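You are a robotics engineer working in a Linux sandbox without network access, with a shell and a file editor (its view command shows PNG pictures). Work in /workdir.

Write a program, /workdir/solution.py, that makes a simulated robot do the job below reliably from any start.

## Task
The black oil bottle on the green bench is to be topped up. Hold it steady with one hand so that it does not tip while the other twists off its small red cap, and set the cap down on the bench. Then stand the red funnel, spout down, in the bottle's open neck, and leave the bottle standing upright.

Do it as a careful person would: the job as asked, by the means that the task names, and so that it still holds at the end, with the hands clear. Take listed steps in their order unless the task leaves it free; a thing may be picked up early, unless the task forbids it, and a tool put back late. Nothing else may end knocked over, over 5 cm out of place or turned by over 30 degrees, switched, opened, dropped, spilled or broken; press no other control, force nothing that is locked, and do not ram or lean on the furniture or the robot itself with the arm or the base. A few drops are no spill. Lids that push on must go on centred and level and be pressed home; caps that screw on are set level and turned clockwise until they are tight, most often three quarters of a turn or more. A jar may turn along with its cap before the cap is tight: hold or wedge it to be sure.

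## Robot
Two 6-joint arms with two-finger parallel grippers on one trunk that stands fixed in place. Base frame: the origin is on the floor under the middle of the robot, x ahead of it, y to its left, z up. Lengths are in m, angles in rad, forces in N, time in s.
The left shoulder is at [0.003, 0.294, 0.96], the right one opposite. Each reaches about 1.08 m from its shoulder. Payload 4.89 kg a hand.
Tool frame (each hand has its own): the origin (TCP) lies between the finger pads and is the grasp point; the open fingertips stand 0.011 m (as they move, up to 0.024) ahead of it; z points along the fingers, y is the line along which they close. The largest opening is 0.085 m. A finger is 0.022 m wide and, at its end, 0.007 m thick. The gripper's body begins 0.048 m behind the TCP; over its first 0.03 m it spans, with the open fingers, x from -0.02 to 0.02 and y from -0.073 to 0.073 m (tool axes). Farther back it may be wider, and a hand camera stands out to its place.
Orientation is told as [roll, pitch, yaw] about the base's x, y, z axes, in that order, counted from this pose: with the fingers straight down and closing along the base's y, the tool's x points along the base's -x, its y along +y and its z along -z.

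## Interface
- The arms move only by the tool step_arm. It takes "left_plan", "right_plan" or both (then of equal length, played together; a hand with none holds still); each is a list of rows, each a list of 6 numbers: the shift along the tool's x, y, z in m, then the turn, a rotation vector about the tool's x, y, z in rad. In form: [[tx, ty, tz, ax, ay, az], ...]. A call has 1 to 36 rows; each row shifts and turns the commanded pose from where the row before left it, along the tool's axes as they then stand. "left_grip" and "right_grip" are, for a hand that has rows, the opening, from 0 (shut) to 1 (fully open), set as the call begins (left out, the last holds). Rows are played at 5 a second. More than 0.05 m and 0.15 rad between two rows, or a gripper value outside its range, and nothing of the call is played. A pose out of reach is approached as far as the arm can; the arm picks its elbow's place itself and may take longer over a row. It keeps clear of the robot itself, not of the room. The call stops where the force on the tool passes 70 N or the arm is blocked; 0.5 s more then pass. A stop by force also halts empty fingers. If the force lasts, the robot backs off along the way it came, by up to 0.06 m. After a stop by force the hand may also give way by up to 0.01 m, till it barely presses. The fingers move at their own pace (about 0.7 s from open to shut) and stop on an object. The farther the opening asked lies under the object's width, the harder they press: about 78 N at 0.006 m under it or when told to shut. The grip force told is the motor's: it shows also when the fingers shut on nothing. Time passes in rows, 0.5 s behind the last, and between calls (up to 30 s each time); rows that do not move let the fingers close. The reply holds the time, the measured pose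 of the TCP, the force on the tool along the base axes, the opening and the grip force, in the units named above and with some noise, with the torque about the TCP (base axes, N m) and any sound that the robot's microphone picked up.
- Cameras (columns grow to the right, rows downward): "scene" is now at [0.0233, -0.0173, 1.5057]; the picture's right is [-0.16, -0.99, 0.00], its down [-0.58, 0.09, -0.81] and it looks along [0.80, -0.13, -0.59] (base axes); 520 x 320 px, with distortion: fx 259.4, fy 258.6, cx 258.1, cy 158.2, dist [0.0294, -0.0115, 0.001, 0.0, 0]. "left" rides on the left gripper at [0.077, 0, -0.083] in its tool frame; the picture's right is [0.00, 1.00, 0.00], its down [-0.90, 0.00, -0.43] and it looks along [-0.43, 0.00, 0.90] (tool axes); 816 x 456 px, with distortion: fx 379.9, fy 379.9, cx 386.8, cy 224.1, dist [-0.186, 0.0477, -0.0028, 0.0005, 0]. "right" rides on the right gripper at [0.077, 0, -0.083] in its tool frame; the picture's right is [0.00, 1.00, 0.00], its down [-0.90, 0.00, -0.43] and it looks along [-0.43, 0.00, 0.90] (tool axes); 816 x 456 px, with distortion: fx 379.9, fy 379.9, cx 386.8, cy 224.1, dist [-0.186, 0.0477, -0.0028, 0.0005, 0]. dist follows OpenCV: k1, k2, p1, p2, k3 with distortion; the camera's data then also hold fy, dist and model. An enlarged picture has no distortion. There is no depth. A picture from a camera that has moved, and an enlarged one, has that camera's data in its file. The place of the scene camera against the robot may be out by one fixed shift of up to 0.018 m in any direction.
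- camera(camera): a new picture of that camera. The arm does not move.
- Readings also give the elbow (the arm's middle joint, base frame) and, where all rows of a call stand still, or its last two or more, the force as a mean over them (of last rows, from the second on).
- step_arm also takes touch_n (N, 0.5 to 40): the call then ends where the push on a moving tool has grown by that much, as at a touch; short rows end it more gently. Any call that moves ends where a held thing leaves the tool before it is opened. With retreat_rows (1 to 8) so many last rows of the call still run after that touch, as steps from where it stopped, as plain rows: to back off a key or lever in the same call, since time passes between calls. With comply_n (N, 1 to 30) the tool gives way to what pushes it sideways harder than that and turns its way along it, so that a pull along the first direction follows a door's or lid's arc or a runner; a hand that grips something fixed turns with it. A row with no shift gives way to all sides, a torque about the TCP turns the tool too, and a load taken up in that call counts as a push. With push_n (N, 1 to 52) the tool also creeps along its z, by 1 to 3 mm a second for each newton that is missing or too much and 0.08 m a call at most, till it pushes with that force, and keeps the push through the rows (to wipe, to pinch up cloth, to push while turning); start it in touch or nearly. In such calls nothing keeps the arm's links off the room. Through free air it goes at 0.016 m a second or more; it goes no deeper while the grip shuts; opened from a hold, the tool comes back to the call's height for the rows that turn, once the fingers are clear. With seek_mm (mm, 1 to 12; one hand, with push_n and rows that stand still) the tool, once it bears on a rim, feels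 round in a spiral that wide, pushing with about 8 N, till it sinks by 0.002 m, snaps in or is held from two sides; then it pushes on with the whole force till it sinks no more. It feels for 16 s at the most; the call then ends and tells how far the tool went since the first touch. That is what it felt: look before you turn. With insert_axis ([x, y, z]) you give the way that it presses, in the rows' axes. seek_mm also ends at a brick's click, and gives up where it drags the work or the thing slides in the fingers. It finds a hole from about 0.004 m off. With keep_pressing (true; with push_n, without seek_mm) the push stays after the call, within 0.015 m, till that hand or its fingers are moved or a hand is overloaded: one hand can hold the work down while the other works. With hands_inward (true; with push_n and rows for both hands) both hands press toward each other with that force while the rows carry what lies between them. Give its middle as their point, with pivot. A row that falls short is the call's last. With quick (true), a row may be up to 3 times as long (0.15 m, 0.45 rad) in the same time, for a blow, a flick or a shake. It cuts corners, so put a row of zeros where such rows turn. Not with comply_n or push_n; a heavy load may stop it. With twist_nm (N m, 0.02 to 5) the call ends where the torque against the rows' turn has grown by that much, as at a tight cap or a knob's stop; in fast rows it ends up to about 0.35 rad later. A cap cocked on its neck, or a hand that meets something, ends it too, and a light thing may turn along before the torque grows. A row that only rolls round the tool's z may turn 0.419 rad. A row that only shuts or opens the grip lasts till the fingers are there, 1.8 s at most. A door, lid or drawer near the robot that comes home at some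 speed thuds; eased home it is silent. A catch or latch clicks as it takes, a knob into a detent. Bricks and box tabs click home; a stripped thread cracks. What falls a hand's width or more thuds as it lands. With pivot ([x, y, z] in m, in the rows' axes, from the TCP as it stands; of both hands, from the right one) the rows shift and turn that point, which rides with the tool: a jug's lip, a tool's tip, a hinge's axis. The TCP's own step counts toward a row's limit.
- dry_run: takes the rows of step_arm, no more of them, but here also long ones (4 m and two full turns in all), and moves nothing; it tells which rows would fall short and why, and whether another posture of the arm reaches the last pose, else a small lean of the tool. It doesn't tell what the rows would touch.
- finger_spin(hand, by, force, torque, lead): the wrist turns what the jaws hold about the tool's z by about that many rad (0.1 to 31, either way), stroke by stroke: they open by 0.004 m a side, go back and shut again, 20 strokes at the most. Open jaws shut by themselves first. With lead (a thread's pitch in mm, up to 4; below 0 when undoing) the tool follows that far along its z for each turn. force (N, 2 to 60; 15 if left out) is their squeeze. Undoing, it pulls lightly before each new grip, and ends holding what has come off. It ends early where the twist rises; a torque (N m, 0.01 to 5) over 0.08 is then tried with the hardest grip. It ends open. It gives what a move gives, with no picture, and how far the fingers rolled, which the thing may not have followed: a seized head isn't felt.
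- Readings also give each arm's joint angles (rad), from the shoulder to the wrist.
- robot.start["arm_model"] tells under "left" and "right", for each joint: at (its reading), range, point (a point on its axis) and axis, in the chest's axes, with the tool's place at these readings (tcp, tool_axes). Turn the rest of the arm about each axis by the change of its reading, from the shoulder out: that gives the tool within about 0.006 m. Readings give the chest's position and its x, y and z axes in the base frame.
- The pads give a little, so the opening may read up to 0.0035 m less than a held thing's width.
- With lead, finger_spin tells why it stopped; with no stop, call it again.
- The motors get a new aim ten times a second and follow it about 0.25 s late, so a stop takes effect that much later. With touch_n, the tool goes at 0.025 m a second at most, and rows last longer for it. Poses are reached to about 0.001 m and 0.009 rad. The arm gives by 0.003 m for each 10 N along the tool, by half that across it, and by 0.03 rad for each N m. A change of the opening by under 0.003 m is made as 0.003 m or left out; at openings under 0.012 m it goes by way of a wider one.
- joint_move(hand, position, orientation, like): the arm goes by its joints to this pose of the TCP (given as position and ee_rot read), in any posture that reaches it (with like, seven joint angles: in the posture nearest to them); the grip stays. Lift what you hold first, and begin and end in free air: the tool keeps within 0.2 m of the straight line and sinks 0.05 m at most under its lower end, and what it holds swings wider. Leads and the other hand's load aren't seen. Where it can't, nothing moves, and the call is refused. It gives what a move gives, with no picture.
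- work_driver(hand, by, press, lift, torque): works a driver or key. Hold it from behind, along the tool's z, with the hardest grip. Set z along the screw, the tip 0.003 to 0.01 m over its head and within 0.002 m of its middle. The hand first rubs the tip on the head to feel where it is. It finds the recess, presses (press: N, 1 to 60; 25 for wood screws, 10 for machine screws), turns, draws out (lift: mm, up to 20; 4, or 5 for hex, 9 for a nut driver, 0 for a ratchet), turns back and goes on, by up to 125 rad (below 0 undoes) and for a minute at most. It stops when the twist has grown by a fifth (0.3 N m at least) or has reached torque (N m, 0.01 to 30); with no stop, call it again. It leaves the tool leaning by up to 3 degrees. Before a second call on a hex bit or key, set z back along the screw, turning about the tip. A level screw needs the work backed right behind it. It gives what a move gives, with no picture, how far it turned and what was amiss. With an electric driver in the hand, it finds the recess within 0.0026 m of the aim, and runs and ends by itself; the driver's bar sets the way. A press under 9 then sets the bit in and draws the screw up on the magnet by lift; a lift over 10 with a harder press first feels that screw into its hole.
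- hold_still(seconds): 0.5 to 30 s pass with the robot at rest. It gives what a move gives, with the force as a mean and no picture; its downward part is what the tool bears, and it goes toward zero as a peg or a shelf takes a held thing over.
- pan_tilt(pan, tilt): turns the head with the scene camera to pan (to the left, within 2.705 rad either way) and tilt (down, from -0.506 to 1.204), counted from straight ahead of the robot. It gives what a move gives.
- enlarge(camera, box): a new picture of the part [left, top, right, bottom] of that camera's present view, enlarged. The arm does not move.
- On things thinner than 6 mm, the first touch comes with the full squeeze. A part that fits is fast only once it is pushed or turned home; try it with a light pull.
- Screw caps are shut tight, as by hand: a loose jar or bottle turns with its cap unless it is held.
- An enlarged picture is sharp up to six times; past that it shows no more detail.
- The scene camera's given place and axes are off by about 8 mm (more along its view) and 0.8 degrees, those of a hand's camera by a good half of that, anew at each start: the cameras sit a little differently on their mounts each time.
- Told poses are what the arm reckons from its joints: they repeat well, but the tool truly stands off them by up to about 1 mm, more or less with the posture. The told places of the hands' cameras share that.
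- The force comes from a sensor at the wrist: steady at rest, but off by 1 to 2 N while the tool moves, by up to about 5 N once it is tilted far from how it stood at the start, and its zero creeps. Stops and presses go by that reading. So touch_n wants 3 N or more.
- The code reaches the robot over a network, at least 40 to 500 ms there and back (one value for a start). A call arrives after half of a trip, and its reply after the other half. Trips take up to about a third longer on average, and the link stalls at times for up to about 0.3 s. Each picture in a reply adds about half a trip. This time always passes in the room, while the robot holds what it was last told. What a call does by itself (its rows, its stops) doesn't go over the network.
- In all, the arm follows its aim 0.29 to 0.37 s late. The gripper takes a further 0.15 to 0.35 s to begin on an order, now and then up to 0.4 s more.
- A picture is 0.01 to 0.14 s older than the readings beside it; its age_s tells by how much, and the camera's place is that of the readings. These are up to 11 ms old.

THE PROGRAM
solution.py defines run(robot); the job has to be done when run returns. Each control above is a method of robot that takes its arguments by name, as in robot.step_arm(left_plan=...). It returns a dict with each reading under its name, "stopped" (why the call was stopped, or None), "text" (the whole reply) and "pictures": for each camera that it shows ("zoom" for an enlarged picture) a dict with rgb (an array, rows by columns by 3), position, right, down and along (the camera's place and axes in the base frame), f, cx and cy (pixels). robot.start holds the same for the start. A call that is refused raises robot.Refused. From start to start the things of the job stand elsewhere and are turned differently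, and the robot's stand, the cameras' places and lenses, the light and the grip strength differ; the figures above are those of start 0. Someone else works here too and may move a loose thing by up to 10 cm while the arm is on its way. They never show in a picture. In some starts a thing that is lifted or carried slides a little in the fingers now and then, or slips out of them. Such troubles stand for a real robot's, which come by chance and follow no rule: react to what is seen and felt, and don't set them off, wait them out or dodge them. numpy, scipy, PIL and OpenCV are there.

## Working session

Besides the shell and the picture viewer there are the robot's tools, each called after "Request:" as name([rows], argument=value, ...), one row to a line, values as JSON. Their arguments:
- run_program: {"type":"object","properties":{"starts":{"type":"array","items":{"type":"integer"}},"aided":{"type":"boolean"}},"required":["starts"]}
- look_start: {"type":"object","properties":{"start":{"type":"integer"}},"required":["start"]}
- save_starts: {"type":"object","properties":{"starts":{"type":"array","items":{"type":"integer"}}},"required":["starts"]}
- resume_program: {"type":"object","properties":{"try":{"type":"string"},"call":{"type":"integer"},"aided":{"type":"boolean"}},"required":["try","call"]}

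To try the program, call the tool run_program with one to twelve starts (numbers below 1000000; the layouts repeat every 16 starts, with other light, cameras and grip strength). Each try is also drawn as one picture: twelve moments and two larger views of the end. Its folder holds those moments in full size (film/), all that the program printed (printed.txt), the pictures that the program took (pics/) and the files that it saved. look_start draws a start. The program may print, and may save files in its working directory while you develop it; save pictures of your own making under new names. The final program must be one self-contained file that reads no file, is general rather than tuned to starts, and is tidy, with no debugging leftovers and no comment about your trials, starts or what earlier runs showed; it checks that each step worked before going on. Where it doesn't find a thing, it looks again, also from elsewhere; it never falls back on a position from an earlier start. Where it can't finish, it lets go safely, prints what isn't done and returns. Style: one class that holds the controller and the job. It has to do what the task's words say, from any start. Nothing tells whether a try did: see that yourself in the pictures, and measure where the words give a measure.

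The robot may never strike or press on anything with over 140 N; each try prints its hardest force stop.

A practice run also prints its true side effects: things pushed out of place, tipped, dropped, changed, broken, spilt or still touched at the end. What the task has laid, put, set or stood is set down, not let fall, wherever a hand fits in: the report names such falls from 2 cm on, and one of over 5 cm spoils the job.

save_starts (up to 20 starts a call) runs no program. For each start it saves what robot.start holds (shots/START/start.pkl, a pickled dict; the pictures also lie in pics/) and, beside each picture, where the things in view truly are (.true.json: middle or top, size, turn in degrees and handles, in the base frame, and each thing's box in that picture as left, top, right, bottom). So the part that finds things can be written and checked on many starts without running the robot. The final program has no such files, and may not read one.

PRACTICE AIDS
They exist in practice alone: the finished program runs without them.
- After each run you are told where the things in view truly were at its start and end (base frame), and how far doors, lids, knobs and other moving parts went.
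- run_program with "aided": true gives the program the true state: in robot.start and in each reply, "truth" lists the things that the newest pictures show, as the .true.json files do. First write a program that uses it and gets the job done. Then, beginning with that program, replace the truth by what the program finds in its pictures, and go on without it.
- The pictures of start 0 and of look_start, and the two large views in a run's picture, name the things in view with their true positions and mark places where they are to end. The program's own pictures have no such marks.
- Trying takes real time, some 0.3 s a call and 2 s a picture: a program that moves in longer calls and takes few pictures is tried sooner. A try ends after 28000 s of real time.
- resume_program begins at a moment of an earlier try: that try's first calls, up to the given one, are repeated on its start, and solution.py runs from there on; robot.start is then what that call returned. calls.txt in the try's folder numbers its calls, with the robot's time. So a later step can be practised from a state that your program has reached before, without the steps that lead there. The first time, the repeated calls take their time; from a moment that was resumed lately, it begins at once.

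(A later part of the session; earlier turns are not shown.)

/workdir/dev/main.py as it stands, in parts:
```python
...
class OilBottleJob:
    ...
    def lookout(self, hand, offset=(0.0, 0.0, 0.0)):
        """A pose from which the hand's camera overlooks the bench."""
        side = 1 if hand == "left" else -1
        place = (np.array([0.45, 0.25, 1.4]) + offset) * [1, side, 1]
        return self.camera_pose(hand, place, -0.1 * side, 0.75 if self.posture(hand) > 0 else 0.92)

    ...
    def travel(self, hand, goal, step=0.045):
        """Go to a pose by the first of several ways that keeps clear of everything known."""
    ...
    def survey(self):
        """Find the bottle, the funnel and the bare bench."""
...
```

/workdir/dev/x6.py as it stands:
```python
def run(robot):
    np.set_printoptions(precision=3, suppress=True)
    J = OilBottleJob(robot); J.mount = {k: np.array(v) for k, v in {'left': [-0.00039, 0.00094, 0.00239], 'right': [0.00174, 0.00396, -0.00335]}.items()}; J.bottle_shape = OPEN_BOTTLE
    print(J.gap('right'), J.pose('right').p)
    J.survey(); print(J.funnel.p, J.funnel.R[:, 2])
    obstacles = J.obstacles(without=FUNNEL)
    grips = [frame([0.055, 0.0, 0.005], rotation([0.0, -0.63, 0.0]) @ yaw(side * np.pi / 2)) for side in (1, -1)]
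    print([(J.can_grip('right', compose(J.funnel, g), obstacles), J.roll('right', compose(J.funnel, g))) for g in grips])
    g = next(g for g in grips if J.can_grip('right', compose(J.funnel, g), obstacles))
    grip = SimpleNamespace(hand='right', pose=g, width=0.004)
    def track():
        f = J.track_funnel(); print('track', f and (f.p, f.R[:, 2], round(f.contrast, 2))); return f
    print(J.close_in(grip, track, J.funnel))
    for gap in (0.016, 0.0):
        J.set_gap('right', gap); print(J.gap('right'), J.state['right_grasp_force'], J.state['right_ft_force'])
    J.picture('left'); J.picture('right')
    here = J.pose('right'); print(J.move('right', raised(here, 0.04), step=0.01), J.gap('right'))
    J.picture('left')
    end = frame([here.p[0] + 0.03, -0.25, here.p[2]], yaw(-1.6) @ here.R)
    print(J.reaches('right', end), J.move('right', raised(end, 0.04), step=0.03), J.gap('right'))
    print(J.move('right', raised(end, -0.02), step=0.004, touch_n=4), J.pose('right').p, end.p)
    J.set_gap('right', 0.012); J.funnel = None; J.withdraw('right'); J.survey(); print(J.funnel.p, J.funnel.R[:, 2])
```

Request:
resume_program(try="038_start179", call=139)

```text
start 179: the program ran to its end; ended at 256 s after 16 calls; force stops 0; side effects: none; picture: runs/040_start179/film.png
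truly, at the start (base frame, m): way oil bottle middle [0.95, 0.07, 0.961], turned -135.0 degrees; funnel middle [0.842, -0.092, 0.912], turned 171.0 degrees
truly, at the end (base frame, m): way oil bottle middle [0.817, 0.208, 0.961], turned -102.0 degrees; funnel middle [0.861, -0.016, 0.875], turned -126.0 degrees
0.0852 [ 0.551 -0.239  1.352]
[0.81  0.002 0.903] [ 0.9   -0.213 -0.38 ]
[(True, np.float64(-0.9845622091064782)), (True, np.float64(2.1570304444833153))]
[0.768 0.012 1.063] [ 0.49  0.65  0.    1.1   2.19  1.92 -0.93] 0.6956636779001188 True
every row is in reach
[0.768 0.012 1.063] [0.49 0.65 0.   1.1  2.19 1.92 2.21] 0.6956636779001188 True
every row is in reach
```

```bash
cd /workdir && python3 - <<'E'
s=open('dev/x6.py').read()
s=s.replace("    J.survey(); print(J.funnel.p, J.funnel.R[:, 2])\n","""    global clearest
    inner = clearest
    def clearest(fits, least):
        print(least, [(f.p.round(2), round(f.contrast, 2), round(f.cover, 2)) for f in sorted(fits, key=lambda f: -f.contrast)[:3]]); return inner(fits, least)
    J.survey(); print(J.funnel.p, J.funnel.R[:, 2]); clearest = inner
    J.travel('left', J.lookout('left', (0.0, 0.17, 0.0)))
""",1)
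open('dev/x6.py','w').write(s)
E
cat dev/main.py dev/x6.py > solution.py
```

```text
(no output)
```

Request:
resume_program(try="038_start179", call=139)

```text
start 179: the program ran to its end; ended at 286 s after 40 calls; force stops 0; side effects: none; picture: runs/041_start179/film.png
truly, at the start (base frame, m): way oil bottle middle [0.95, 0.07, 0.961], turned -135.0 degrees; funnel middle [0.842, -0.092, 0.912], turned 171.0 degrees
truly, at the end (base frame, m): way oil bottle middle [0.817, 0.208, 0.961], turned -102.0 degrees; funnel middle [0.886, -0.404, 0.875], turned -94.0 degrees
0.0852 [ 0.551 -0.239  1.352]
0.42 [(array([0.82, 0.21, 0.85]), np.float64(0.7), np.float64(0.7)), (array([1.18, 0.98, 0.85]), np.float64(0.25), np.float64(0.89)), (array([1.18, 0.98, 0.85]), np.float64(0.24), np.float64(0.89))]
0.68 [(array([1.07, 0.59, 0.9 ]), np.float64(0.54), np.float64(0.74)), (array([1.07, 0.59, 0.9 ]), np.float64(0.53), np.float64(0.74)), (array([1.11, 0.63, 0.85]), np.float64(0.49), np.float64(0.77))]
0.42 [(array([0.82, 0.2 , 0.85]), np.float64(0.73), np.float64(0.74)), (array([1.25, 0.88, 0.85]), np.float64(0.32), np.float64(0.89)), (array([1.25, 0.88, 0.85]), np.float64(0.31), np.float64(0.89))]
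0.68 [(array([1.12, 0.63, 0.85]), np.float64(0.47), np.float64(0.79)), (array([1.12, 0.63, 0.85]), np.float64(0.47), np.float64(0.79)), (array([1.12, 0.63, 0.85]), np.float64(0.47), np.float64(0.79))]
0.42 [(array([0.82, 0.21, 0.85]), np.float64(0.69), np.float64(0.69)), (array([1.17, 0.9 , 0.85]), np.float64(0.32), np.float64(0.86)), (array([1.17, 0.9 , 0.85]), np.float64(0.32), np.float64(0.86))]
0.68 [(array([0.81, 0.  , 0.9 ]), np.float64(0.92), np.float64(0.97)), (array([0.81, 0.  , 0.9 ]), np.float64(0.92), np.float64(0.97)), (array([ 0.84, -0.  ,  0.85]), np.float64(0.5), np.float64(0.81))]
[0.809 0.002 0.903] [ 0.899 -0.216 -0.38 ]
[(True, np.float64(-0.9821535157545691)), (True, np.float64(2.159439137835224))]
track (array([0.809, 0.003, 0.903]), array([ 0.9  , -0.215, -0.38 ]), np.float64(0.9))
track (array([0.809, 0.003, 0.903]), array([ 0.902, -0.204, -0.38 ]), np.float64(0.85))
track (array([0.809, 0.003, 0.903]), array([ 0.902, -0.203, -0.38 ]), np.float64(0.8))
True
0.0156 0.1 [-0.7, -0.1, 0.3]
0.0065 57.7 [-0.6, -0.4, 3.1]
True 0.0048
False True 0.0043
False [ 0.863 -0.244  0.991] [ 0.865 -0.25   0.955]
[ 0.934 -0.425  0.903] [-0.822  0.424 -0.38 ]
```

```bash
cd /workdir && ls runs/041_start179/pics | grep png | tr '\n' ' '; python3 - <<'E'
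import glob,cv2,numpy as np
f=sorted(glob.glob('runs/041_start179/pics/*.png')); f=[x for x in f if not x.split('/')[-1].startswith('000')]
pick=f[:2]+f[6:12]+f[-1:]
ims=[cv2.resize(cv2.imread(x),(544,304)) for x in pick]; print(pick)
while len(ims)%3: ims.append(ims[0]*0)
cv2.imwrite('/tmp/s.png',np.vstack([np.hstack(ims[i:i+3]) for i in range(0,len(ims),3)]))
E
```

```text
167_left.png 168_right.png 173_left.png 174_right.png 180_left.png 181_right.png 186_right.png 188_right.png 191_right.png 195_left.png 196_right.png 198_left.png 208_left.png 209_right.png ['runs/041_start179/pics/167_left.png', 'runs/041_start179/pics/168_right.png', 'runs/041_start179/pics/186_right.png', 'runs/041_start179/pics/188_right.png', 'runs/041_start179/pics/191_right.png', 'runs/041_start179/pics/195_left.png', 'runs/041_start179/pics/196_right.png', 'runs/041_start179/pics/198_left.png', 'runs/041_start179/pics/209_right.png']
```

View /tmp/s.png

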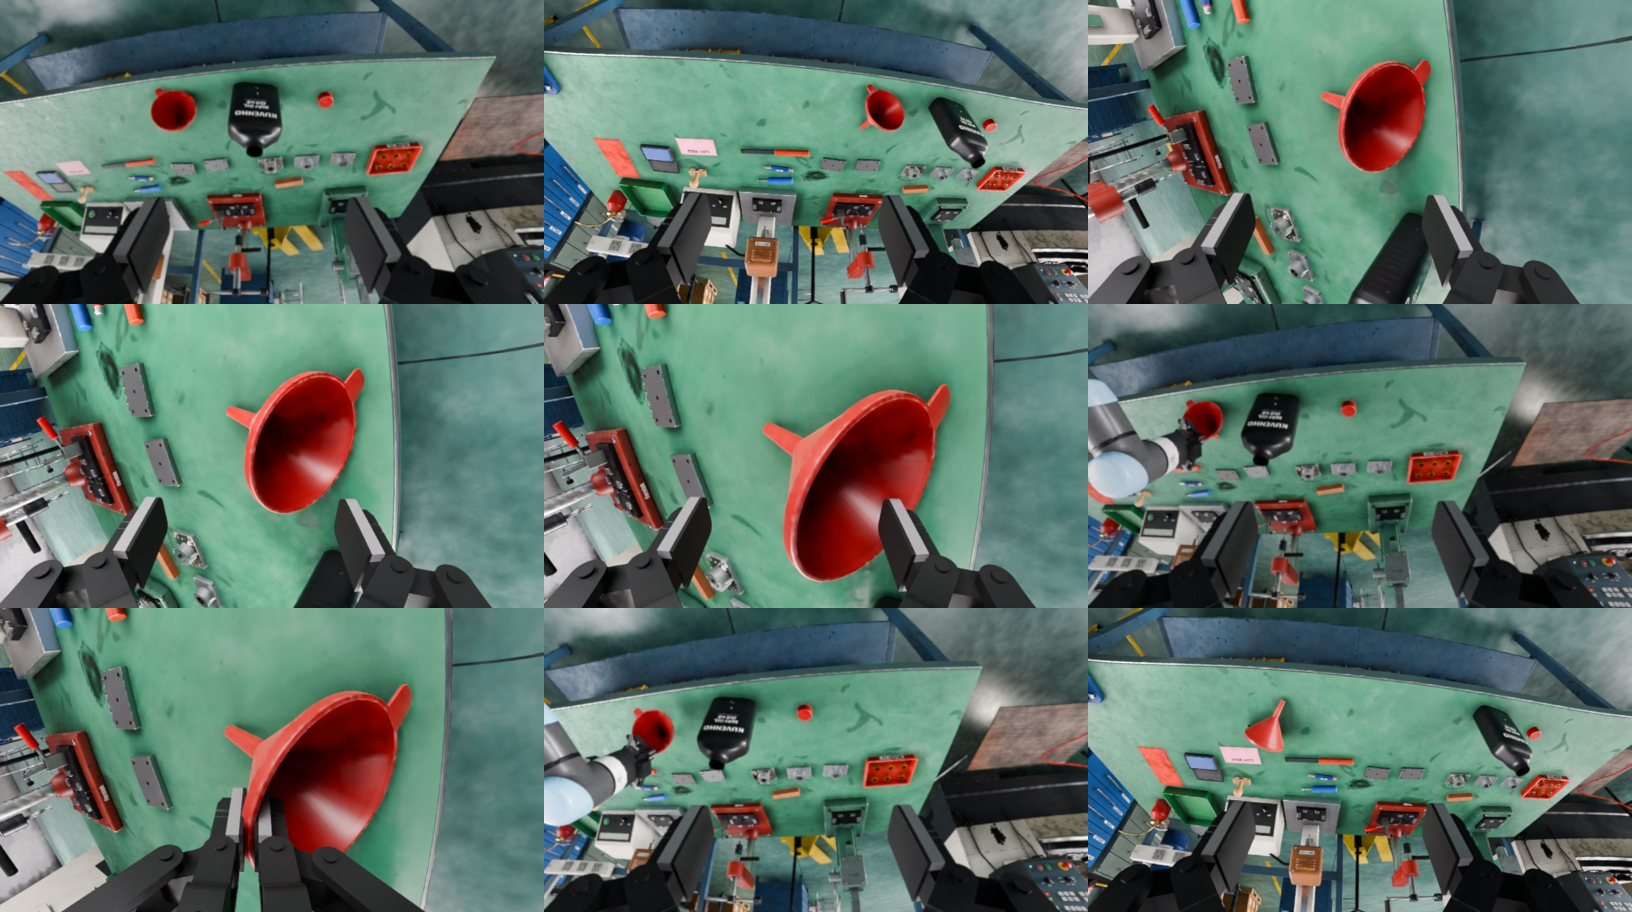

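```bash
cd /workdir && wc -l dev/main.py && sed -n 1,420p dev/main.py
```

```text
1108 dev/main.py
"""Open the oil bottle and stand the funnel in its neck.

The right hand holds the bottle while the left one twists the cap off and sets it down.
The right hand then takes the funnel by its spout, turns it over and lowers it into the neck.
Things are located by fitting their outlines to the pictures of the two hand cameras.
"""
import itertools
import warnings
from types import SimpleNamespace

import cv2
import numpy as np
from scipy.optimize import minimize
from scipy.spatial.transform import Rotation

HANDS = ("left", "right")
OTHER = {"left": "right", "right": "left"}
UP = np.array([0.0, 0.0, 1.0])
FINGERS_DOWN = np.diag([-1.0, 1.0, -1.0])
BENCH = 0.85
TURNING_HEIGHT = BENCH + 0.17
BENCH_X = np.arange(0.5, 1.3, 0.005)
BENCH_Y = np.arange(-0.7, 0.8, 0.005)

# The left arm; the right one is its mirror image.
ARM_BASE = np.array([0.06, 0.42, 0.96])
UPPER_ARM, FOREARM, WRIST_OFFSET, WRIST_LINK, TOOL_LENGTH = 0.425, 0.392, 0.134, 0.1, 0.242
FULL_STRETCH, EASY_STRETCH = 0.808, 0.79
FULL_BEND, EASY_BEND, ROLL_LIMIT = (0.15, 2.55), (0.3, 2.28), 3.03
OPEN = 0.085
CAMERA_PLACE = np.array([0.077, 0.0, -0.083])
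CAMERA_TILT = 0.445
# Palm, body, camera and wrist as boxes (lowest and highest corner) in the tool frame.
HAND_BOXES = np.array([
    [[-0.020, -0.040, -0.080], [0.020, 0.040, -0.048]],
    [[-0.040, -0.050, -0.190], [0.040, 0.050, -0.078]],
    [[0.040, -0.022, -0.115], [0.097, 0.022, -0.074]],
    [[-0.055, -0.055, -0.300], [0.055, 0.055, -0.190]]])
# Edges of a finger pad (start, end, brighter side), with y counted from the pad's face.
PAD_EDGES = np.array([
    [[11.0, 1.4, -24.0], [11.0, 1.4, 6.0], [0, 1, 0]],
    [[11.0, 6.7, -24.0], [11.0, 6.7, 1.0], [0, -1, 0]],
    [[11.0, 0.0, -24.0], [11.0, 0.0, 6.0], [-1, 0, 0]],
    [[-10.8, 0.0, -20.0], [-10.8, 0.0, 6.0], [-1, 0, 0]],
    [[-9.0, 0.0, -26.4], [9.0, 0.0, -26.4], [0, 0, 1]],
    [[-6.0, 0.0, 10.9], [6.0, 0.0, 10.9], [0, 0, 1]]]) / 1000

BOTTLE_WIDTH, NECK_TOP = 0.056, 0.223
CAP_WIDTH, CAP_HEIGHT, CAP_SEAT = 0.039, 0.0225, 0.203
FUNNEL_HEIGHT, FUNNEL_RADIUS, FUNNEL_SEAT = 0.125, 0.08, 0.067
SPOUT_GRIP, SPOUT_WIDTH = 0.089, 0.018


def distance(a, b):
    return float(np.linalg.norm(np.subtract(a, b)))


def rotation(vector):
    return cv2.Rodrigues(np.asarray(vector, float))[0]


def rotation_vector(R):
    return Rotation.from_matrix(R).as_rotvec()


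def yaw(angle):
    return rotation(angle * UP)


def wrap(angle):
    return (angle + np.pi) % (2 * np.pi) - np.pi


def ramp(x, zero, one):
    return np.clip((x - zero) / (one - zero), 0, 1)


def aim(heading, dip, roll=0.0):
    """Tool axes that point to heading and dip below level; at roll 0 the camera is on top."""
    z = np.array([np.cos(heading) * np.cos(dip), np.sin(heading) * np.cos(dip), -np.sin(dip)])
    y = np.array([np.sin(heading), -np.cos(heading), 0.0])
    return np.column_stack([np.cross(y, z), y, z]) @ yaw(roll)


def frame(p, R):
    return SimpleNamespace(p=np.asarray(p, float), R=R)


def compose(outer, inner):
    return frame(outer.p + outer.R @ inner.p, outer.R @ inner.R)


def inverse(pose):
    return frame(-pose.R.T @ pose.p, pose.R.T)


def raised(pose, height):
    return frame(pose.p + height * UP, pose.R)


def drawn_back(pose, length):
    return frame(pose.p - length * pose.R[:, 2], pose.R)


def between(start, end, step, turn):
    """Evenly spaced poses that lead from start (left out) to end."""
    swing = rotation_vector(start.R.T @ end.R)
    count = int(np.ceil(max(distance(start.p, end.p) / step, np.linalg.norm(swing) / turn, 1)))
    return [frame(start.p + (end.p - start.p) * part, start.R @ rotation(swing * part))
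            for part in np.arange(1, count + 1) / count]


def solve_arm(hand, pose, posture):
    """Joint angles, stretch and first wrist joint; posture -1 has the wrist flipped over."""
    mirror = np.diag([1.0, 1.0 if hand == "left" else -1.0, 1.0])
    x, _, z = (mirror @ pose.R).T
    wrist = mirror @ pose.p - TOOL_LENGTH * z - ARM_BASE
    offset = min(WRIST_OFFSET / np.hypot(*wrist[:2]), 1.0)
    swing = np.arctan2(wrist[1], wrist[0]) + np.arcsin(offset)
    outward = np.array([np.cos(swing), np.sin(swing), 0.0])
    normal = np.array([-outward[1], outward[0], 0.0])
    link = posture * np.cross(z, normal)
    bend = np.arctan2(posture * np.linalg.norm(link), -z @ normal)
    link /= np.linalg.norm(link) + 1e-12
    wrist -= WRIST_LINK * link
    stretch = np.hypot(wrist @ outward, wrist[2])
    cosine = (stretch ** 2 - UPPER_ARM ** 2 - FOREARM ** 2) / (2 * UPPER_ARM * FOREARM)
    elbow = np.arccos(np.clip(cosine, -1, 1))
    shoulder = (np.arctan2(wrist @ outward, wrist[2])
                - np.arctan2(FOREARM * np.sin(elbow), UPPER_ARM + FOREARM * np.cos(elbow)))
    pitch = 1.8 + wrap(shoulder + elbow + np.pi / 2 - np.arctan2(link @ outward, link[2]) - 1.8)
    roll = np.arctan2(np.cross(link, x) @ z, -link @ x)
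    return SimpleNamespace(joints=[-swing, shoulder, 0.0, elbow, pitch, bend, roll],
                           stretch=stretch, wrist=mirror @ (wrist + ARM_BASE))


def finger_boxes(gap):
    """Pads and their linkages as boxes in the tool frame."""
    half, ahead = gap / 2, 0.013 * np.sqrt(max(1 - gap / OPEN, 0))
    boxes = np.array([[[-0.012, half, -0.030], [0.012, half + 0.014, 0.012 + ahead]],
                      [[-0.020, half - 0.005, -0.075], [0.020, half + 0.032, ahead - 0.026]]])
    return np.concatenate([boxes, np.sort(boxes * [1, -1, 1], axis=1)])


def lowest(boxes, pose):
    return pose.p[2] + (boxes * pose.R[2]).min(axis=1).sum(axis=1).min()


def box_points(box, pose, count=2):
    grid = np.meshgrid(*np.linspace(*box, count).T)
    return np.reshape(grid, (3, -1)).T @ pose.R.T + pose.p


def section(height, half_length, half_width=None, corner=None):
    """A level circle, or a rectangle with rounded corners."""
    half_width = half_width or half_length
    corner = corner or half_width
    angles = (np.arange(24) + 0.5) * np.pi / 12
    outward = np.column_stack([np.cos(angles), np.sin(angles)])
    flat = corner * outward + np.sign(outward) * [half_length - corner, half_width - corner]
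    return np.column_stack([flat, np.full(len(flat), height)])


def loft(colour, *sections):
    """A shape: a list of convex pieces, each with its colour, that join the sections."""
    return [(colour, np.vstack([section(*low), section(*high)]))
            for low, high in zip(sections, sections[1:])]


def placed(shape, pose):
    return [(colour, points @ pose.R.T + pose.p) for colour, points in shape]


def surface(pieces):
    """Points spread over the sides of lofted pieces."""
    points = []
    for _, piece in pieces:
        low, high = np.split(piece, 2)
        rings = np.linspace(low, high, 2 + int(distance(low[0], high[0]) / 0.02))
        points.append(np.linspace(rings, np.roll(rings, 1, axis=1), 4)[:3].reshape(-1, 3))
    return np.unique(np.round(np.vstack(points) / 0.005), axis=0) * 0.005


BODY = loft("black", (0.001, 0.0565, 0.0265, 0.018), (0.136, 0.0565, 0.0265, 0.018),
            (0.155, 0.0555, 0.025, 0.0165), (0.17, 0.042, 0.022, 0.02), (0.185, 0.027, 0.021),
            (0.196, 0.0155))
SHUT_BOTTLE = BODY + loft("red", (CAP_SEAT, CAP_WIDTH / 2), (CAP_SEAT + CAP_HEIGHT, CAP_WIDTH / 2))
OPEN_BOTTLE = BODY + loft("black", (0.196, 0.0165), (NECK_TOP, 0.0165))
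CAP = loft("red", (0.0, CAP_WIDTH / 2), (CAP_HEIGHT, CAP_WIDTH / 2))
FUNNEL = loft("red", (0.0, 0.0575), (0.004, 0.0575), (0.072, 0.008), (FUNNEL_HEIGHT, 0.0062))
BOTTLE_POINTS = surface(OPEN_BOTTLE)


def standing(x, y, heading=0.0):
    return frame([x, y, BENCH], yaw(heading))


def lying(x, y, heading):
    """The funnel resting on its rim and the tip of its spout, which points to heading."""
    R = aim(heading, 0.39)
    return frame(np.array([x, y, BENCH + 0.04]) - 0.035 * R[:, 2], R)


def seated(bottle, sink=0.0, nod=0.0, lean=0.0):
    """The funnel sitting in the bottle's neck."""
    neck = frame(bottle.p + (NECK_TOP - sink) * UP, FINGERS_DOWN @ rotation([nod, lean, 0.0]))
    return drawn_back(neck, FUNNEL_SEAT)


def project(view, points):
    local = (points - view.origin) @ view.axes.T
    pixels = view.focal * local[..., :2] / np.maximum(local[..., 2:], 0.01) + view.centre
    return np.clip(pixels, -4000, 4000)


def sample(image, pixels):
    pixels = pixels.astype(np.float32)
    return cv2.remap(image, pixels[..., 0], pixels[..., 1], cv2.INTER_LINEAR)


def fill(mask, pixels, value):
    cv2.fillConvexPoly(mask, cv2.convexHull((pixels * 16).astype(np.int32)), value, cv2.LINE_8, 4)


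def blank(view, points):
    """Take the outline of the points, and a little more, out of what the view shows."""
    if ((points - view.origin) @ view.axes[2]).min() > 0.01:
        pixels = np.vstack([project(view, points) + nudge
                            for nudge in itertools.product((-3, 3), repeat=2)])
        for image in (view.seen, *view.evidence.values()):
            fill(image, pixels, 0)


def outlines(view, pieces, margin=0):
    """For each colour, the pixels that the pieces cover within a window of the view."""
    pixels = [project(view, points) for _, points in pieces]
    corners, size = np.vstack(pixels), view.seen.shape[::-1]
    low = np.clip(corners.min(0) - margin, 0, size).astype(int)
    high = np.clip(corners.max(0) + margin + 2, 0, size).astype(int)
    masks = {}
    if (high > low).all():
        for (colour, _), outline in zip(pieces, pixels):
            mask = masks.setdefault(colour, np.zeros((high - low)[::-1], np.uint8))
            fill(mask, outline - low, 1)
    return masks, np.s_[low[1]:high[1], low[0]:high[0]]


def support(view, pieces):
    """Sum of the evidence for the pieces' colours inside their outlines."""
    masks, window = outlines(view, pieces)
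    return sum(cv2.mean(view.evidence[colour][window], mask)[0] * cv2.countNonZero(mask)
               for colour, mask in masks.items())


def coverage(views, pieces):
    """Share of the right colour inside the outlines, and its share just outside them."""
    hits, areas = np.zeros(2), np.zeros(2)
    for view in views:
        masks, window = outlines(view, pieces, margin=10)
        for colour, mask in masks.items():
            rim = cv2.dilate(mask, np.ones((15, 15))) - cv2.dilate(mask, np.ones((5, 5)))
            zones = np.array([mask, rim]) * view.seen[window]
            hits += (zones * view.colours[colour][window]).sum(axis=(1, 2))
            areas += zones.sum(axis=(1, 2))
    return hits / areas if areas.min() > 150 else np.zeros(2)


def climb(score, start, steps):
    """The parameters near start at which score is highest."""
    best = np.array(start, float)
    simplex = np.vstack([np.zeros(len(best)), np.eye(len(best))]) - 0.25
    for scale in np.outer([1.0, 0.3], steps):
        found = minimize(lambda u: -score(best + u * scale), simplex[0], method="Nelder-Mead",
                         options={"initial_simplex": simplex, "xatol": 0.05, "fatol": np.inf})
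        best = best + found.x * scale
    return best


def fit(views, shape, pose_of, starts, steps):
    """The pose, among those that pose_of(*parameters) gives, whose outline matches best.

    Each view counts by its distance, so that a close one does not drown out a far one.
    """
    middle = np.vstack([points for _, points in placed(shape, pose_of(*starts[0]))]).mean(axis=0)

    def score(parameters):
        pieces = placed(shape, pose_of(*parameters))
        return sum(distance(view.origin, middle) * support(view, pieces) for view in views)

    pose = pose_of(*max((climb(score, start, steps) for start in starts), key=score))
    pose.cover, outside = coverage(views, placed(shape, pose))
    pose.contrast = pose.cover - outside
    return pose


def clearest(fits, least):
    """The fit within the bench area whose contrast is highest and above least, or None."""
    fits = [pose for pose in fits if pose.contrast > least
            and BENCH_X[0] < pose.p[0] < BENCH_X[-1] and BENCH_Y[0] < pose.p[1] < BENCH_Y[-1]]
    return max(fits, key=lambda pose: pose.contrast, default=None)


def likely_places(views, probes, count):
    """Places on the bench above which the views show the probes' colours at their heights."""
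    x, y = np.meshgrid(BENCH_X, BENCH_Y, indexing="ij")
    merit = sum(sample(cv2.blur(view.evidence[colour], (9, 9)),
                       project(view, np.dstack([x, y, np.full_like(x, BENCH + height)])))
                for view in views for colour, height in probes)
    merit = cv2.blur(merit, (3, 3))
    for _ in range(count):
        best = np.unravel_index(merit.argmax(), merit.shape)
        if merit[best] <= 0:
            return
        yield x[best], y[best]
        merit[np.hypot(x - x[best], y - y[best]) < 0.07] = 0


class OilBottleJob:
    """Controller and job. A step that can't be done raises RuntimeError."""

    def __init__(self, robot):
        self.robot = robot
        self.state = robot.start
        self.mount = {hand: np.zeros(3) for hand in HANDS}
        self.load = dict.fromkeys(HANDS)
        self.bottle_shape = SHUT_BOTTLE
        self.bottle = self.funnel = self.cap = None
        self.measured_foot = self.room = None
        self.undone = []

    # ---- The job ----

    def run(self):
        steps = [(self.prepare, "find the bottle and the funnel"),
                 (self.hold_bottle, "hold the bottle"),
                 (self.twist_cap_off, "twist the cap off"),
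                 (self.set_cap_down, "set the cap down"),
                 (self.seat_funnel, "stand the funnel in the neck")]
        for index, (step, _) in enumerate(steps):
            try:
                step()
            except (RuntimeError, self.robot.Refused) as reason:
                self.let_go()
                self.undone.append(f"{', '.join(name for _, name in steps[index:])} ({reason})")
                break
        if self.undone:
            print(f"Not done: {'; '.join(self.undone)}.")
        else:
            print("Done: the cap is on the bench and the funnel stands in the upright bottle.")

    def prepare(self):
        self.travel("left", self.lookout("left"))
        self.set_posture("right", -1)
        for hand in HANDS:
            self.calibrate(hand, [self.robot.start["pictures"][hand], self.picture(hand)])
        self.survey()

    def hold_bottle(self):
        """Get the bottle into the right hand, standing where both arms can work on it."""
        self.set_posture("right", -1)
        self.measured_foot = None
        for _ in range(8):
            grip, shift = self.plan_bottle()
            hand = grip.hand
            if self.close_in(grip, lambda: self.track_bottle(self.look(*HANDS)), self.bottle):
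                held = self.squeeze_bottle(hand)
                if held and shift is not None:
                    held = self.carry_bottle(hand, shift)
                    self.set_gap(hand, BOTTLE_WIDTH + 0.012)
                    held = held and grip.steadies and self.squeeze_bottle(hand)
                if held:
                    return
            self.withdraw(hand)
            self.survey()
        raise RuntimeError("the bottle could not be gripped")

    def carry_bottle(self, hand, shift):
        """Lift the bottle just off the bench, shift and turn it, and stand it down again."""
        start, grip = self.pose(hand), compose(inverse(self.bottle), self.pose(hand))
        path = [compose(pose, grip) for pose in self.bottle_path(shift)]
        carried = (self.move(hand, raised(start, 0.008), step=0.004)
                   and self.follow(hand, [raised(pose, 0.008) for pose in path]))
        here = self.pose(hand)
        self.move(hand, raised(here, start.p[2] - here.p[2] - 0.004), step=0.003, touch_n=6)
        self.bottle = compose(frame([*here.p[:2], start.p[2]], here.R), inverse(grip))
        return carried

    def twist_cap_off(self):
        R = aim(np.arctan2(*(self.bottle.p - ARM_BASE)[1::-1]), np.pi / 2, np.pi)
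        top = (CAP_SEAT + CAP_HEIGHT - 0.001) * UP
        for torque in (2.0, 2.5, 3.0, 4.0, 5.0):
            if not self.holds("right", BOTTLE_WIDTH):
                raise RuntimeError("the hold on the bottle was lost")
            self.travel("left", frame(self.bottle.p + top + 0.042 * UP, R))
            for _ in range(2):
                if not self.centre_on_cap():
                    if self.measured_foot is None:
                        raise RuntimeError("the cap is not to be seen on the bottle")
                    self.bottle_shape = OPEN_BOTTLE
                    return
                self.move("left", frame(self.bottle.p + top, R), step=0.008, touch_n=8)
            self.call("finger_spin", hand="left", by=-7.5, force=40, torque=torque, lead=-3)
            if self.holds("left", CAP_WIDTH) and self.lift_cap():
                self.bottle_shape = OPEN_BOTTLE
                return
            self.set_gap("left", OPEN)
            self.move("left", frame(self.bottle.p + top + 0.042 * UP, self.pose("left").R))
        raise RuntimeError("the cap did not come off")

    def lift_cap(self):
        here = self.pose("left")
        if self.move("left", raised(here, 0.035), step=0.007, touch_n=10) and self.laden("left"):
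            self.load["left"] = SimpleNamespace(
                shape=CAP, pose=frame([0, 0, CAP_HEIGHT], FINGERS_DOWN),
                rest=frame([*here.p[:2], BENCH + CAP_HEIGHT], here.R))
        return self.load["left"] is not None

    def set_cap_down(self):
        """Set the cap down; if it slips out on the way, pick it up and set it down anew."""
        for _ in range(4):
```

```bash
cd /workdir && sed -n 420,780p dev/main.py
```

```text
        for _ in range(4):
            placed_well = self.load["left"] and self.put_down("left")
            self.withdraw("right")
            if placed_well and self.track_cap():
                return
            self.cap = self.search(self.find_cap)
            grip = self.cap and self.plan_cap_grip()
            if not grip:
                break
            if self.close_in(grip, self.track_cap, self.cap) and self.grasp(grip, CAP):
                self.cap = None
                self.lift_cap()
            if not self.load["left"]:
                self.withdraw("left")
        if not (self.load["left"] and self.put_down("left")):
            self.undone.append("set the cap down (it slipped out and could not be taken again)")

    def seat_funnel(self):
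        self.survey()
        for _ in range(8):
            self.set_posture("right", -1 if self.funnel.R[2, 2] > 0.5 else 1)
            grip = self.plan_funnel_grip()
            goal = self.plan_insertion(self.bottle, inverse(grip.pose))
            if goal is None:
                self.hold_bottle()
            else:
                backdrop = self.watch_neck(goal)
                if self.close_in(grip, self.track_funnel, self.funnel) and self.grasp(grip, FUNNEL):
                    self.funnel = None
                    if not (self.turn_over(goal) and self.insert_funnel(goal, backdrop)):
                        self.put_down("right")
            self.withdraw("right")
            self.survey()
            if self.funnel.p[2] > BENCH + NECK_TOP:
                return
        raise RuntimeError("the funnel does not stand in the neck")

    def turn_over(self, goal):
        """Lift the funnel and turn its spout down, low over open bench near the bottle."""
        here, load = self.pose("right"), self.load["right"]
        load.rest = frame(np.maximum(here.p, [0.0, self.bottle.p[1] - 0.35, 0.0]), here.R)
        spot = load.rest = self.plan_put_down("right")
        turned = self.rolled("right", raised(spot, TURNING_HEIGHT - spot.p[2]),
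                             0.85 * self.roll("right", goal))
        return (self.move("right", raised(here, 0.065), step=0.015)
                and self.travel("right", turned, step=0.03))

    def insert_funnel(self, goal, backdrop):
        """Lower the spout into the neck and let go; False if the funnel is still in hand."""
        load, stop = self.load["right"], drawn_back(raised(goal, 0.04), 0.08)
        for _ in range(8):
            if not (self.travel("right", stop, step=0.03) and self.track_insertion(backdrop)):
                return False
            goal = self.plan_insertion(self.bottle, load.pose, goal)
            if goal is None:
                return False
            stop = raised(goal, 0.04)
            if distance(stop.p, self.pose("right").p) > 0.005:
                continue
            self.move("right", raised(goal, 0.035))
            self.move("right", goal, step=0.004, touch_n=4)
            if self.track_insertion(backdrop) and self.spout_is_in_neck():
                for gap in (0.021, 0.027, 0.035, 0.045, 0.055, 0.065, 0.075, OPEN):
                    self.set_gap("right", gap)
                self.load["right"], self.funnel = None, seated(self.bottle)
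                return True
            self.measured_foot = None
            self.move("right", stop, step=0.01)
        return False

    def spout_is_in_neck(self):
        funnel = compose(self.pose("right"), self.load["right"].pose)
        tip = drawn_back(funnel, -FUNNEL_HEIGHT).p - self.bottle.p
        return np.hypot(*tip[:2]) < 0.01 and tip[2] < NECK_TOP - 0.005

    def let_go(self):
        """Set down what is held and take both hands away, as far as that can be done."""
        for hand in HANDS:
            try:
                if self.load[hand]:
                    self.put_down(hand)
                self.withdraw(hand)
            except (RuntimeError, self.robot.Refused) as reason:
                print(f"The {hand} hand could not be cleared ({reason}).")

    # ---- Handling ----

    def close_in(self, grip, track, thing):
        """Approach a grip in stages, looking at each; False if the thing has been moved."""
        for back, allowed in ((0.13, 0.02), (0.065, 0.014), (0.0, 0.013)):
            go = self.travel if back > 0.1 else self.move
            if not go(grip.hand, drawn_back(compose(thing, grip.pose), back), step=0.03):
                return False
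            before, thing = thing, track()
            if thing is None or distance(thing.p, before.p) > allowed:
                return False
        return self.move(grip.hand, compose(thing, grip.pose), step=0.005)

    def squeeze_bottle(self, hand):
        self.set_gap(hand, BOTTLE_WIDTH + 0.005)
        self.set_gap(hand, BOTTLE_WIDTH - 0.009)
        return self.holds(hand, BOTTLE_WIDTH)

    def holds(self, hand, width):
        return abs(self.gap(hand) - width) < 0.007 and self.state[hand + "_grasp_force"] > 5

    def laden(self, hand):
        return 0.006 < self.gap(hand) and self.state[hand + "_grasp_force"] > 5

    def grasp(self, grip, shape):
        """Shut the hand on the cap or the funnel's spout, and note what it then carries."""
        self.set_gap(grip.hand, grip.width + 0.012)
        self.set_gap(grip.hand, 0.0)
        held = self.laden(grip.hand) and self.gap(grip.hand) < grip.width + 0.006
        if held:
            self.load[grip.hand] = SimpleNamespace(shape=shape, pose=inverse(grip.pose),
                                                   rest=self.pose(grip.hand))
        return held

    def put_down(self, hand):
        """Set the load on a free part of the bench; False if it left the hand before."""
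        load = self.load[hand]
        if self.laden(hand):
            spot = self.plan_put_down(hand)
            stops = [raised(spot, 0.045)]
            if load.shape is FUNNEL:
                stops.insert(0, self.rolled(hand, raised(spot, TURNING_HEIGHT - spot.p[2]),
                                            0.85 * self.roll(hand, self.pose(hand))))
            if all(self.travel(hand, stop, step=0.03) for stop in stops):
                self.move(hand, raised(spot, -0.02), step=0.004, touch_n=4)
            elif self.laden(hand):
                raise RuntimeError("the way to the bench is blocked")
        landed = self.laden(hand)
        if landed and load.shape is CAP:
            self.cap = standing(*self.pose(hand).p[:2])
        self.load[hand] = None
        self.set_gap(hand, self.gap(hand) + 0.008)
        self.withdraw(hand)
        return landed

    def withdraw(self, hand):
        """Open the hand and draw it back from what it is near."""
        if self.gap(hand) < OPEN - 0.003:
            self.set_gap(hand, OPEN)
        here = self.pose(hand)
        back = here.R[:, 2] * [1, 1, here.R[2, 2] < 0]
        if self.clearance(hand, here, self.obstacles()) < 0.06:
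            self.move(hand, frame(here.p - 0.11 * back, here.R), step=0.02)

    # ---- Planning ----

    def lookout(self, hand, offset=(0.0, 0.0, 0.0)):
        """A pose from which the hand's camera overlooks the bench."""
        side = 1 if hand == "left" else -1
        place = (np.array([0.45, 0.25, 1.4]) + offset) * [1, side, 1]
        return self.camera_pose(hand, place, -0.1 * side, 0.75 if self.posture(hand) > 0 else 0.92)

    def camera_pose(self, hand, place, heading, dip):
        if self.posture(hand) > 0:
            R = aim(heading, dip + CAMERA_TILT, np.pi)
        else:
            R = aim(heading, dip - CAMERA_TILT)
        return frame(place - R @ CAMERA_PLACE, R)

    def watch_neck(self, insertion):
        """Aim the left camera at the neck from the side; tell which pixels are red already."""
        across = np.arctan2(insertion.R[1, 2], insertion.R[0, 2]) - np.pi / 2
        target = self.bottle.p + 0.3 * UP - 0.03 * insertion.R[:, 2]
        for turn, dip in itertools.product((0.0, 0.2, 0.4, 0.6, 0.8), (0.6, 0.45)):
            place = target - 0.32 * aim(across + turn, dip)[:, 2]
            pose = self.camera_pose("left", place, across + turn, dip)
            if self.reaches("left", pose) and self.travel("left", pose):
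                red = self.view("left").colours["red"] > 0.3
                return cv2.dilate(red.astype(np.uint8), np.ones((5, 5))) > 0
        raise RuntimeError("the neck can't be watched")

    @staticmethod
    def bottle_grips():
        """Grips on the body, in the bottle's frame; skewed ones turn it into line as they shut."""
        kinds = [("right", 0.0, 0.0, 0.02, 0.1)]
        kinds += [("left", dip, np.pi, 0.03, 0.118) for dip in (0.7, 0.5, 0.9)]
        kinds += [("right", dip, 0.0, 0.035, 0.115) for dip in (0.3, 0.55)]
        for skew, kind, end in itertools.product((0.0, -0.33, 0.33), kinds, (0.0, np.pi)):
            hand, dip, roll, short, height = kind
            pose = frame(yaw(end) @ [-short, 0.0, height], aim(end + skew, dip, roll))
            yield SimpleNamespace(hand=hand, pose=pose, skew=skew, steadies=dip == skew == 0)

    def bottle_path(self, shift, step=0.015):
        """The bottle's poses along a shift (x, y, turn)."""
        count = int(np.ceil(max(np.hypot(*shift[:2]) / step, abs(shift[2]) / (5 * step), 1)))
        return [frame(self.bottle.p + [x, y, 0.0], yaw(turn) @ self.bottle.R)
                for x, y, turn in np.linspace(np.zeros(3), shift, count + 1)[1:]]

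    def plan_bottle(self):
        """A grip, and the least shift (None if none is needed) that makes the job possible."""
        funnel = surface(placed(FUNNEL, self.funnel))
        grips = [grip for grip in self.bottle_grips()
                 if self.can_grip(grip.hand, compose(self.bottle, grip.pose), funnel)]
        holds = [grip for grip in self.bottle_grips() if grip.steadies]
        for grip in grips:
            if grip.steadies and self.workable(self.bottle, grip, funnel, FULL_STRETCH - 0.005):
                return grip, None
        for stretch, room in ((EASY_STRETCH, 0.065), (FULL_STRETCH - 0.009, 0.05)):
            for grip, shift in itertools.product(grips, self.bottle_shifts(stretch, room)):
                path = self.bottle_path(shift, step=0.05)
                end = compose(path[-1], grip.pose)
                bottle = frame(path[-1].p, yaw(grip.skew) @ path[-1].R)
                if (self.room_around(bottle) > room and self.reaches(grip.hand, end, stretch)
                        and any(self.workable(bottle, hold, funnel, stretch)
                                for hold in ([grip] if grip.steadies else holds))
                        and self.can_grip(grip.hand, end, funnel)
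                        and self.can_carry(grip, path, funnel)):
                    return grip, shift
        raise RuntimeError("the bottle can't be brought to where both hands reach it")

    def bottle_shifts(self, stretch, room):
        """Shifts to bare places where the left hand reaches the cap, the smallest first."""
        offsets = [(x, y) for x in np.arange(-30, 15) * 0.01 for y in np.arange(-15, 20) * 0.02
                   if self.room_at(self.bottle.p + [x, y, 0.0]) > room
                   and self.cap_in_reach(self.bottle.p + [x, y, 0.0], stretch)]
        return sorted(((x, y, turn) for x, y in offsets for turn in np.arange(-12, 13) * 0.22),
                      key=lambda shift: np.hypot(*shift[:2]) + 0.06 * abs(shift[2]))

    def cap_in_reach(self, foot, stretch):
        above = frame(foot + (CAP_SEAT + CAP_HEIGHT + 0.04) * UP, FINGERS_DOWN)
        return solve_arm("left", above, 1).stretch < stretch

    def workable(self, bottle, hold, funnel, stretch):
        """Whether a bottle standing so can be held, opened and given the funnel."""
        return (self.cap_in_reach(bottle.p, stretch)
                and distance(bottle.p, self.funnel.p) > 0.17
                and self.can_grip("right", compose(bottle, hold.pose), funnel, stretch)
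                and self.plan_insertion(bottle, inverse(self.spout_grip()),
                                        stretch=stretch, margin=0.016) is not None)

    def can_grip(self, hand, pose, obstacles, stretch=FULL_STRETCH):
        """Whether the open hand can come to the pose along its fingers."""
        return all(self.reaches(hand, drawn_back(pose, back), stretch)
                   and self.clearance(hand, drawn_back(pose, back), obstacles) > 0.018
                   for back in (0.0, 0.065, 0.13))

    def can_carry(self, grip, path, funnel):
        poses = [compose(bottle, grip.pose) for bottle in path]
        return (min(map(self.room_around, path)) > min(0.045, self.room_around(self.bottle) - 0.005)
                and self.passable(grip.hand, [compose(self.bottle, grip.pose)] + poses)
                and all(self.clearance(grip.hand, pose, funnel) > 0.018 for pose in poses))

    def plan_cap_grip(self):
        obstacles = self.obstacles(without=CAP)
        for dip, heading in itertools.product((np.pi / 2, 1.2, 0.9), (0.0, -0.8, 0.8, -1.5, 1.5)):
            grip = frame((0.026 + 0.003 * np.cos(dip)) * UP, aim(heading, dip, np.pi))
            if self.can_grip("left", compose(self.cap, grip), obstacles):
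                return SimpleNamespace(hand="left", pose=grip, width=CAP_WIDTH)
        return None

    @staticmethod
    def spout_grip(heading=0.0, dip=0.1, ahead=0.008):
        """A grip on the spout, in the funnel's frame, with the camera on the tip's side."""
        R = aim(heading, dip)
        return frame(SPOUT_GRIP * UP - ahead * R[:, 2], R)

    def plan_funnel_grip(self):
        obstacles, options = self.obstacles(without=FUNNEL), []
        for heading, dip, ahead in itertools.product(np.arange(48) * np.pi / 24,
                                                     (0.1, -0.1, -0.3), (0.008, 0.012)):
            grip = self.spout_grip(heading, dip, ahead)
            pose = compose(self.funnel, grip)
            fingers = np.concatenate([finger_boxes(OPEN), finger_boxes(SPOUT_WIDTH)])
            if lowest(fingers, pose) > BENCH + 0.002 and self.can_grip("right", pose, obstacles):
                bend = solve_arm("right", pose, self.posture("right")).joints[5]
                room = min(self.clearance("right", pose, obstacles), 0.1)
                cost = abs(abs(bend) - np.pi / 2) - 15 * room - 10 * dip + 50 * ahead
                options.append((cost, grip))
        if not options:
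            raise RuntimeError("the funnel's spout is out of reach")
        grip = min(options, key=lambda option: option[0])[1]
        return SimpleNamespace(hand="right", pose=grip, width=SPOUT_WIDTH)

    def plan_insertion(self, bottle, in_hand, former=None, stretch=FULL_STRETCH, margin=0.006):
        """The tool pose that has the funnel's tip in the neck, or None if there is none."""
        axis = in_hand.R[:, 2]
        tip = in_hand.p + FUNNEL_HEIGHT * axis
        depth = min(tip[0] - 0.015, 0.03)
        if depth < 0.007:
            return None
        body = BOTTLE_POINTS @ bottle.R.T + bottle.p
        upright = np.arctan2(axis[2], axis[0])
        best, least = None, np.inf
        headings = np.arange(-3, 16) * 0.1
        for heading, (lean, twist) in itertools.product(headings, (
                (0.0, 0.0), (0.0, 0.06), (0.0, -0.06), (0.0, 0.12), (0.0, -0.12), (0.12, 0.12),
                (0.12, -0.12))):
            R = aim(heading, upright + lean, np.pi + twist)
            cost = np.hypot(lean, twist)
            if former is not None:
                change = np.linalg.norm(rotation_vector(former.R.T @ R))
                cost += 0.5 * change if change < 0.6 else np.inf
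            pose = frame(bottle.p + (NECK_TOP - depth) * UP - R @ tip, R)
            if cost < least and all(self.reaches("right", stop, stretch) for stop in (
                    pose, raised(pose, 0.04), drawn_back(raised(pose, 0.04), 0.08))):
                room = self.clearance("right", pose, body, HAND_BOXES)
                cost += 10 * max(0.025 - room, 0)
                if room > margin and cost < least:
                    best, least = pose, cost
        return best

    def plan_put_down(self, hand):
        """A tool pose, near to where the load was taken, that rests it on open bench."""
        rest, obstacles = self.load[hand].rest, self.obstacles()
        spots = [frame(rest.p + [x, y, 0.0], rest.R)
                 for x, y in itertools.product(np.arange(-15, 16) * 0.02, repeat=2)]
        if hand == "left":
            spots = [spot for spot in spots if spot.p[1] > self.bottle.p[1] + 0.1
                     or self.pose("right").p[2] > BENCH + 0.3]
        spots.sort(key=lambda spot: distance(spot.p, rest.p) - 3 * min(self.room_at(spot.p), 0.11))
        for spot in spots:
            stops = spot, raised(spot, TURNING_HEIGHT - spot.p[2])
            if self.room_at(spot.p) > 0.06 and all(
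                    self.reaches(hand, stop) and self.clearance(hand, stop, obstacles) > 0.05
                    for stop in stops):
                return spot
        raise RuntimeError("there is no free place on the bench")

    def reaches(self, hand, pose, stretch=FULL_STRETCH, bends=EASY_BEND):
        arm = solve_arm(hand, pose, self.posture(hand))
        pitch, bend, roll = arm.joints[4:]
        return (0.25 < arm.stretch < stretch and -1.1 < pitch < 4.7 and abs(roll) < ROLL_LIMIT
                and bends[0] < abs(bend) < bends[1] and arm.wrist[2] > BENCH + 0.1)

    def passable(self, hand, poses):
        """Whether the arm can run through the poses without its wrist having to jump."""
        joints = [solve_arm(hand, pose, self.posture(hand)).joints for pose in poses]
        return (all(self.reaches(hand, pose, FULL_STRETCH + 0.005, FULL_BEND) for pose in poses[1:])
                and np.abs(np.diff(joints, axis=0)).max() < 1.0)

    def obstacles(self, without=None):
        things = [(self.bottle_shape, self.bottle), (CAP, self.cap), (FUNNEL, self.funnel)]
        points = [surface(placed(shape, pose)) for shape, pose in things
                  if pose is not None and shape is not without]
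        return np.vstack(points or [np.zeros(3)])

    def clearance(self, hand, pose, points, boxes=None):
        """Distance of the hand (open, unless boxes are given) and its wrist from the points."""
        if boxes is None:
            boxes = np.concatenate([HAND_BOXES, finger_boxes(OPEN)])
        local = ((points - pose.p) @ pose.R)[:, None]
        outside = np.maximum(np.maximum(boxes[:, 0] - local, local - boxes[:, 1]), 0)
        wrist = solve_arm(hand, pose, self.posture(hand)).wrist
        return min(np.sqrt((outside ** 2).sum(2).min()),
                   np.linalg.norm(points - wrist, axis=1).min() - 0.075,
                   np.inf if lowest(HAND_BOXES, pose) > BENCH + 0.015 else 0.0)

    def room_at(self, point):
        """Radius of the bare bench around a point."""
        row, column = np.searchsorted(BENCH_X, point[0]), np.searchsorted(BENCH_Y, point[1])
        room = self.room[min(row, len(BENCH_X) - 1), min(column, len(BENCH_Y) - 1)]
        if self.funnel is not None:
            room = min(room, distance(self.funnel.p[:2], point[:2]) - FUNNEL_RADIUS)
        return room

    def room_around(self, bottle):
```

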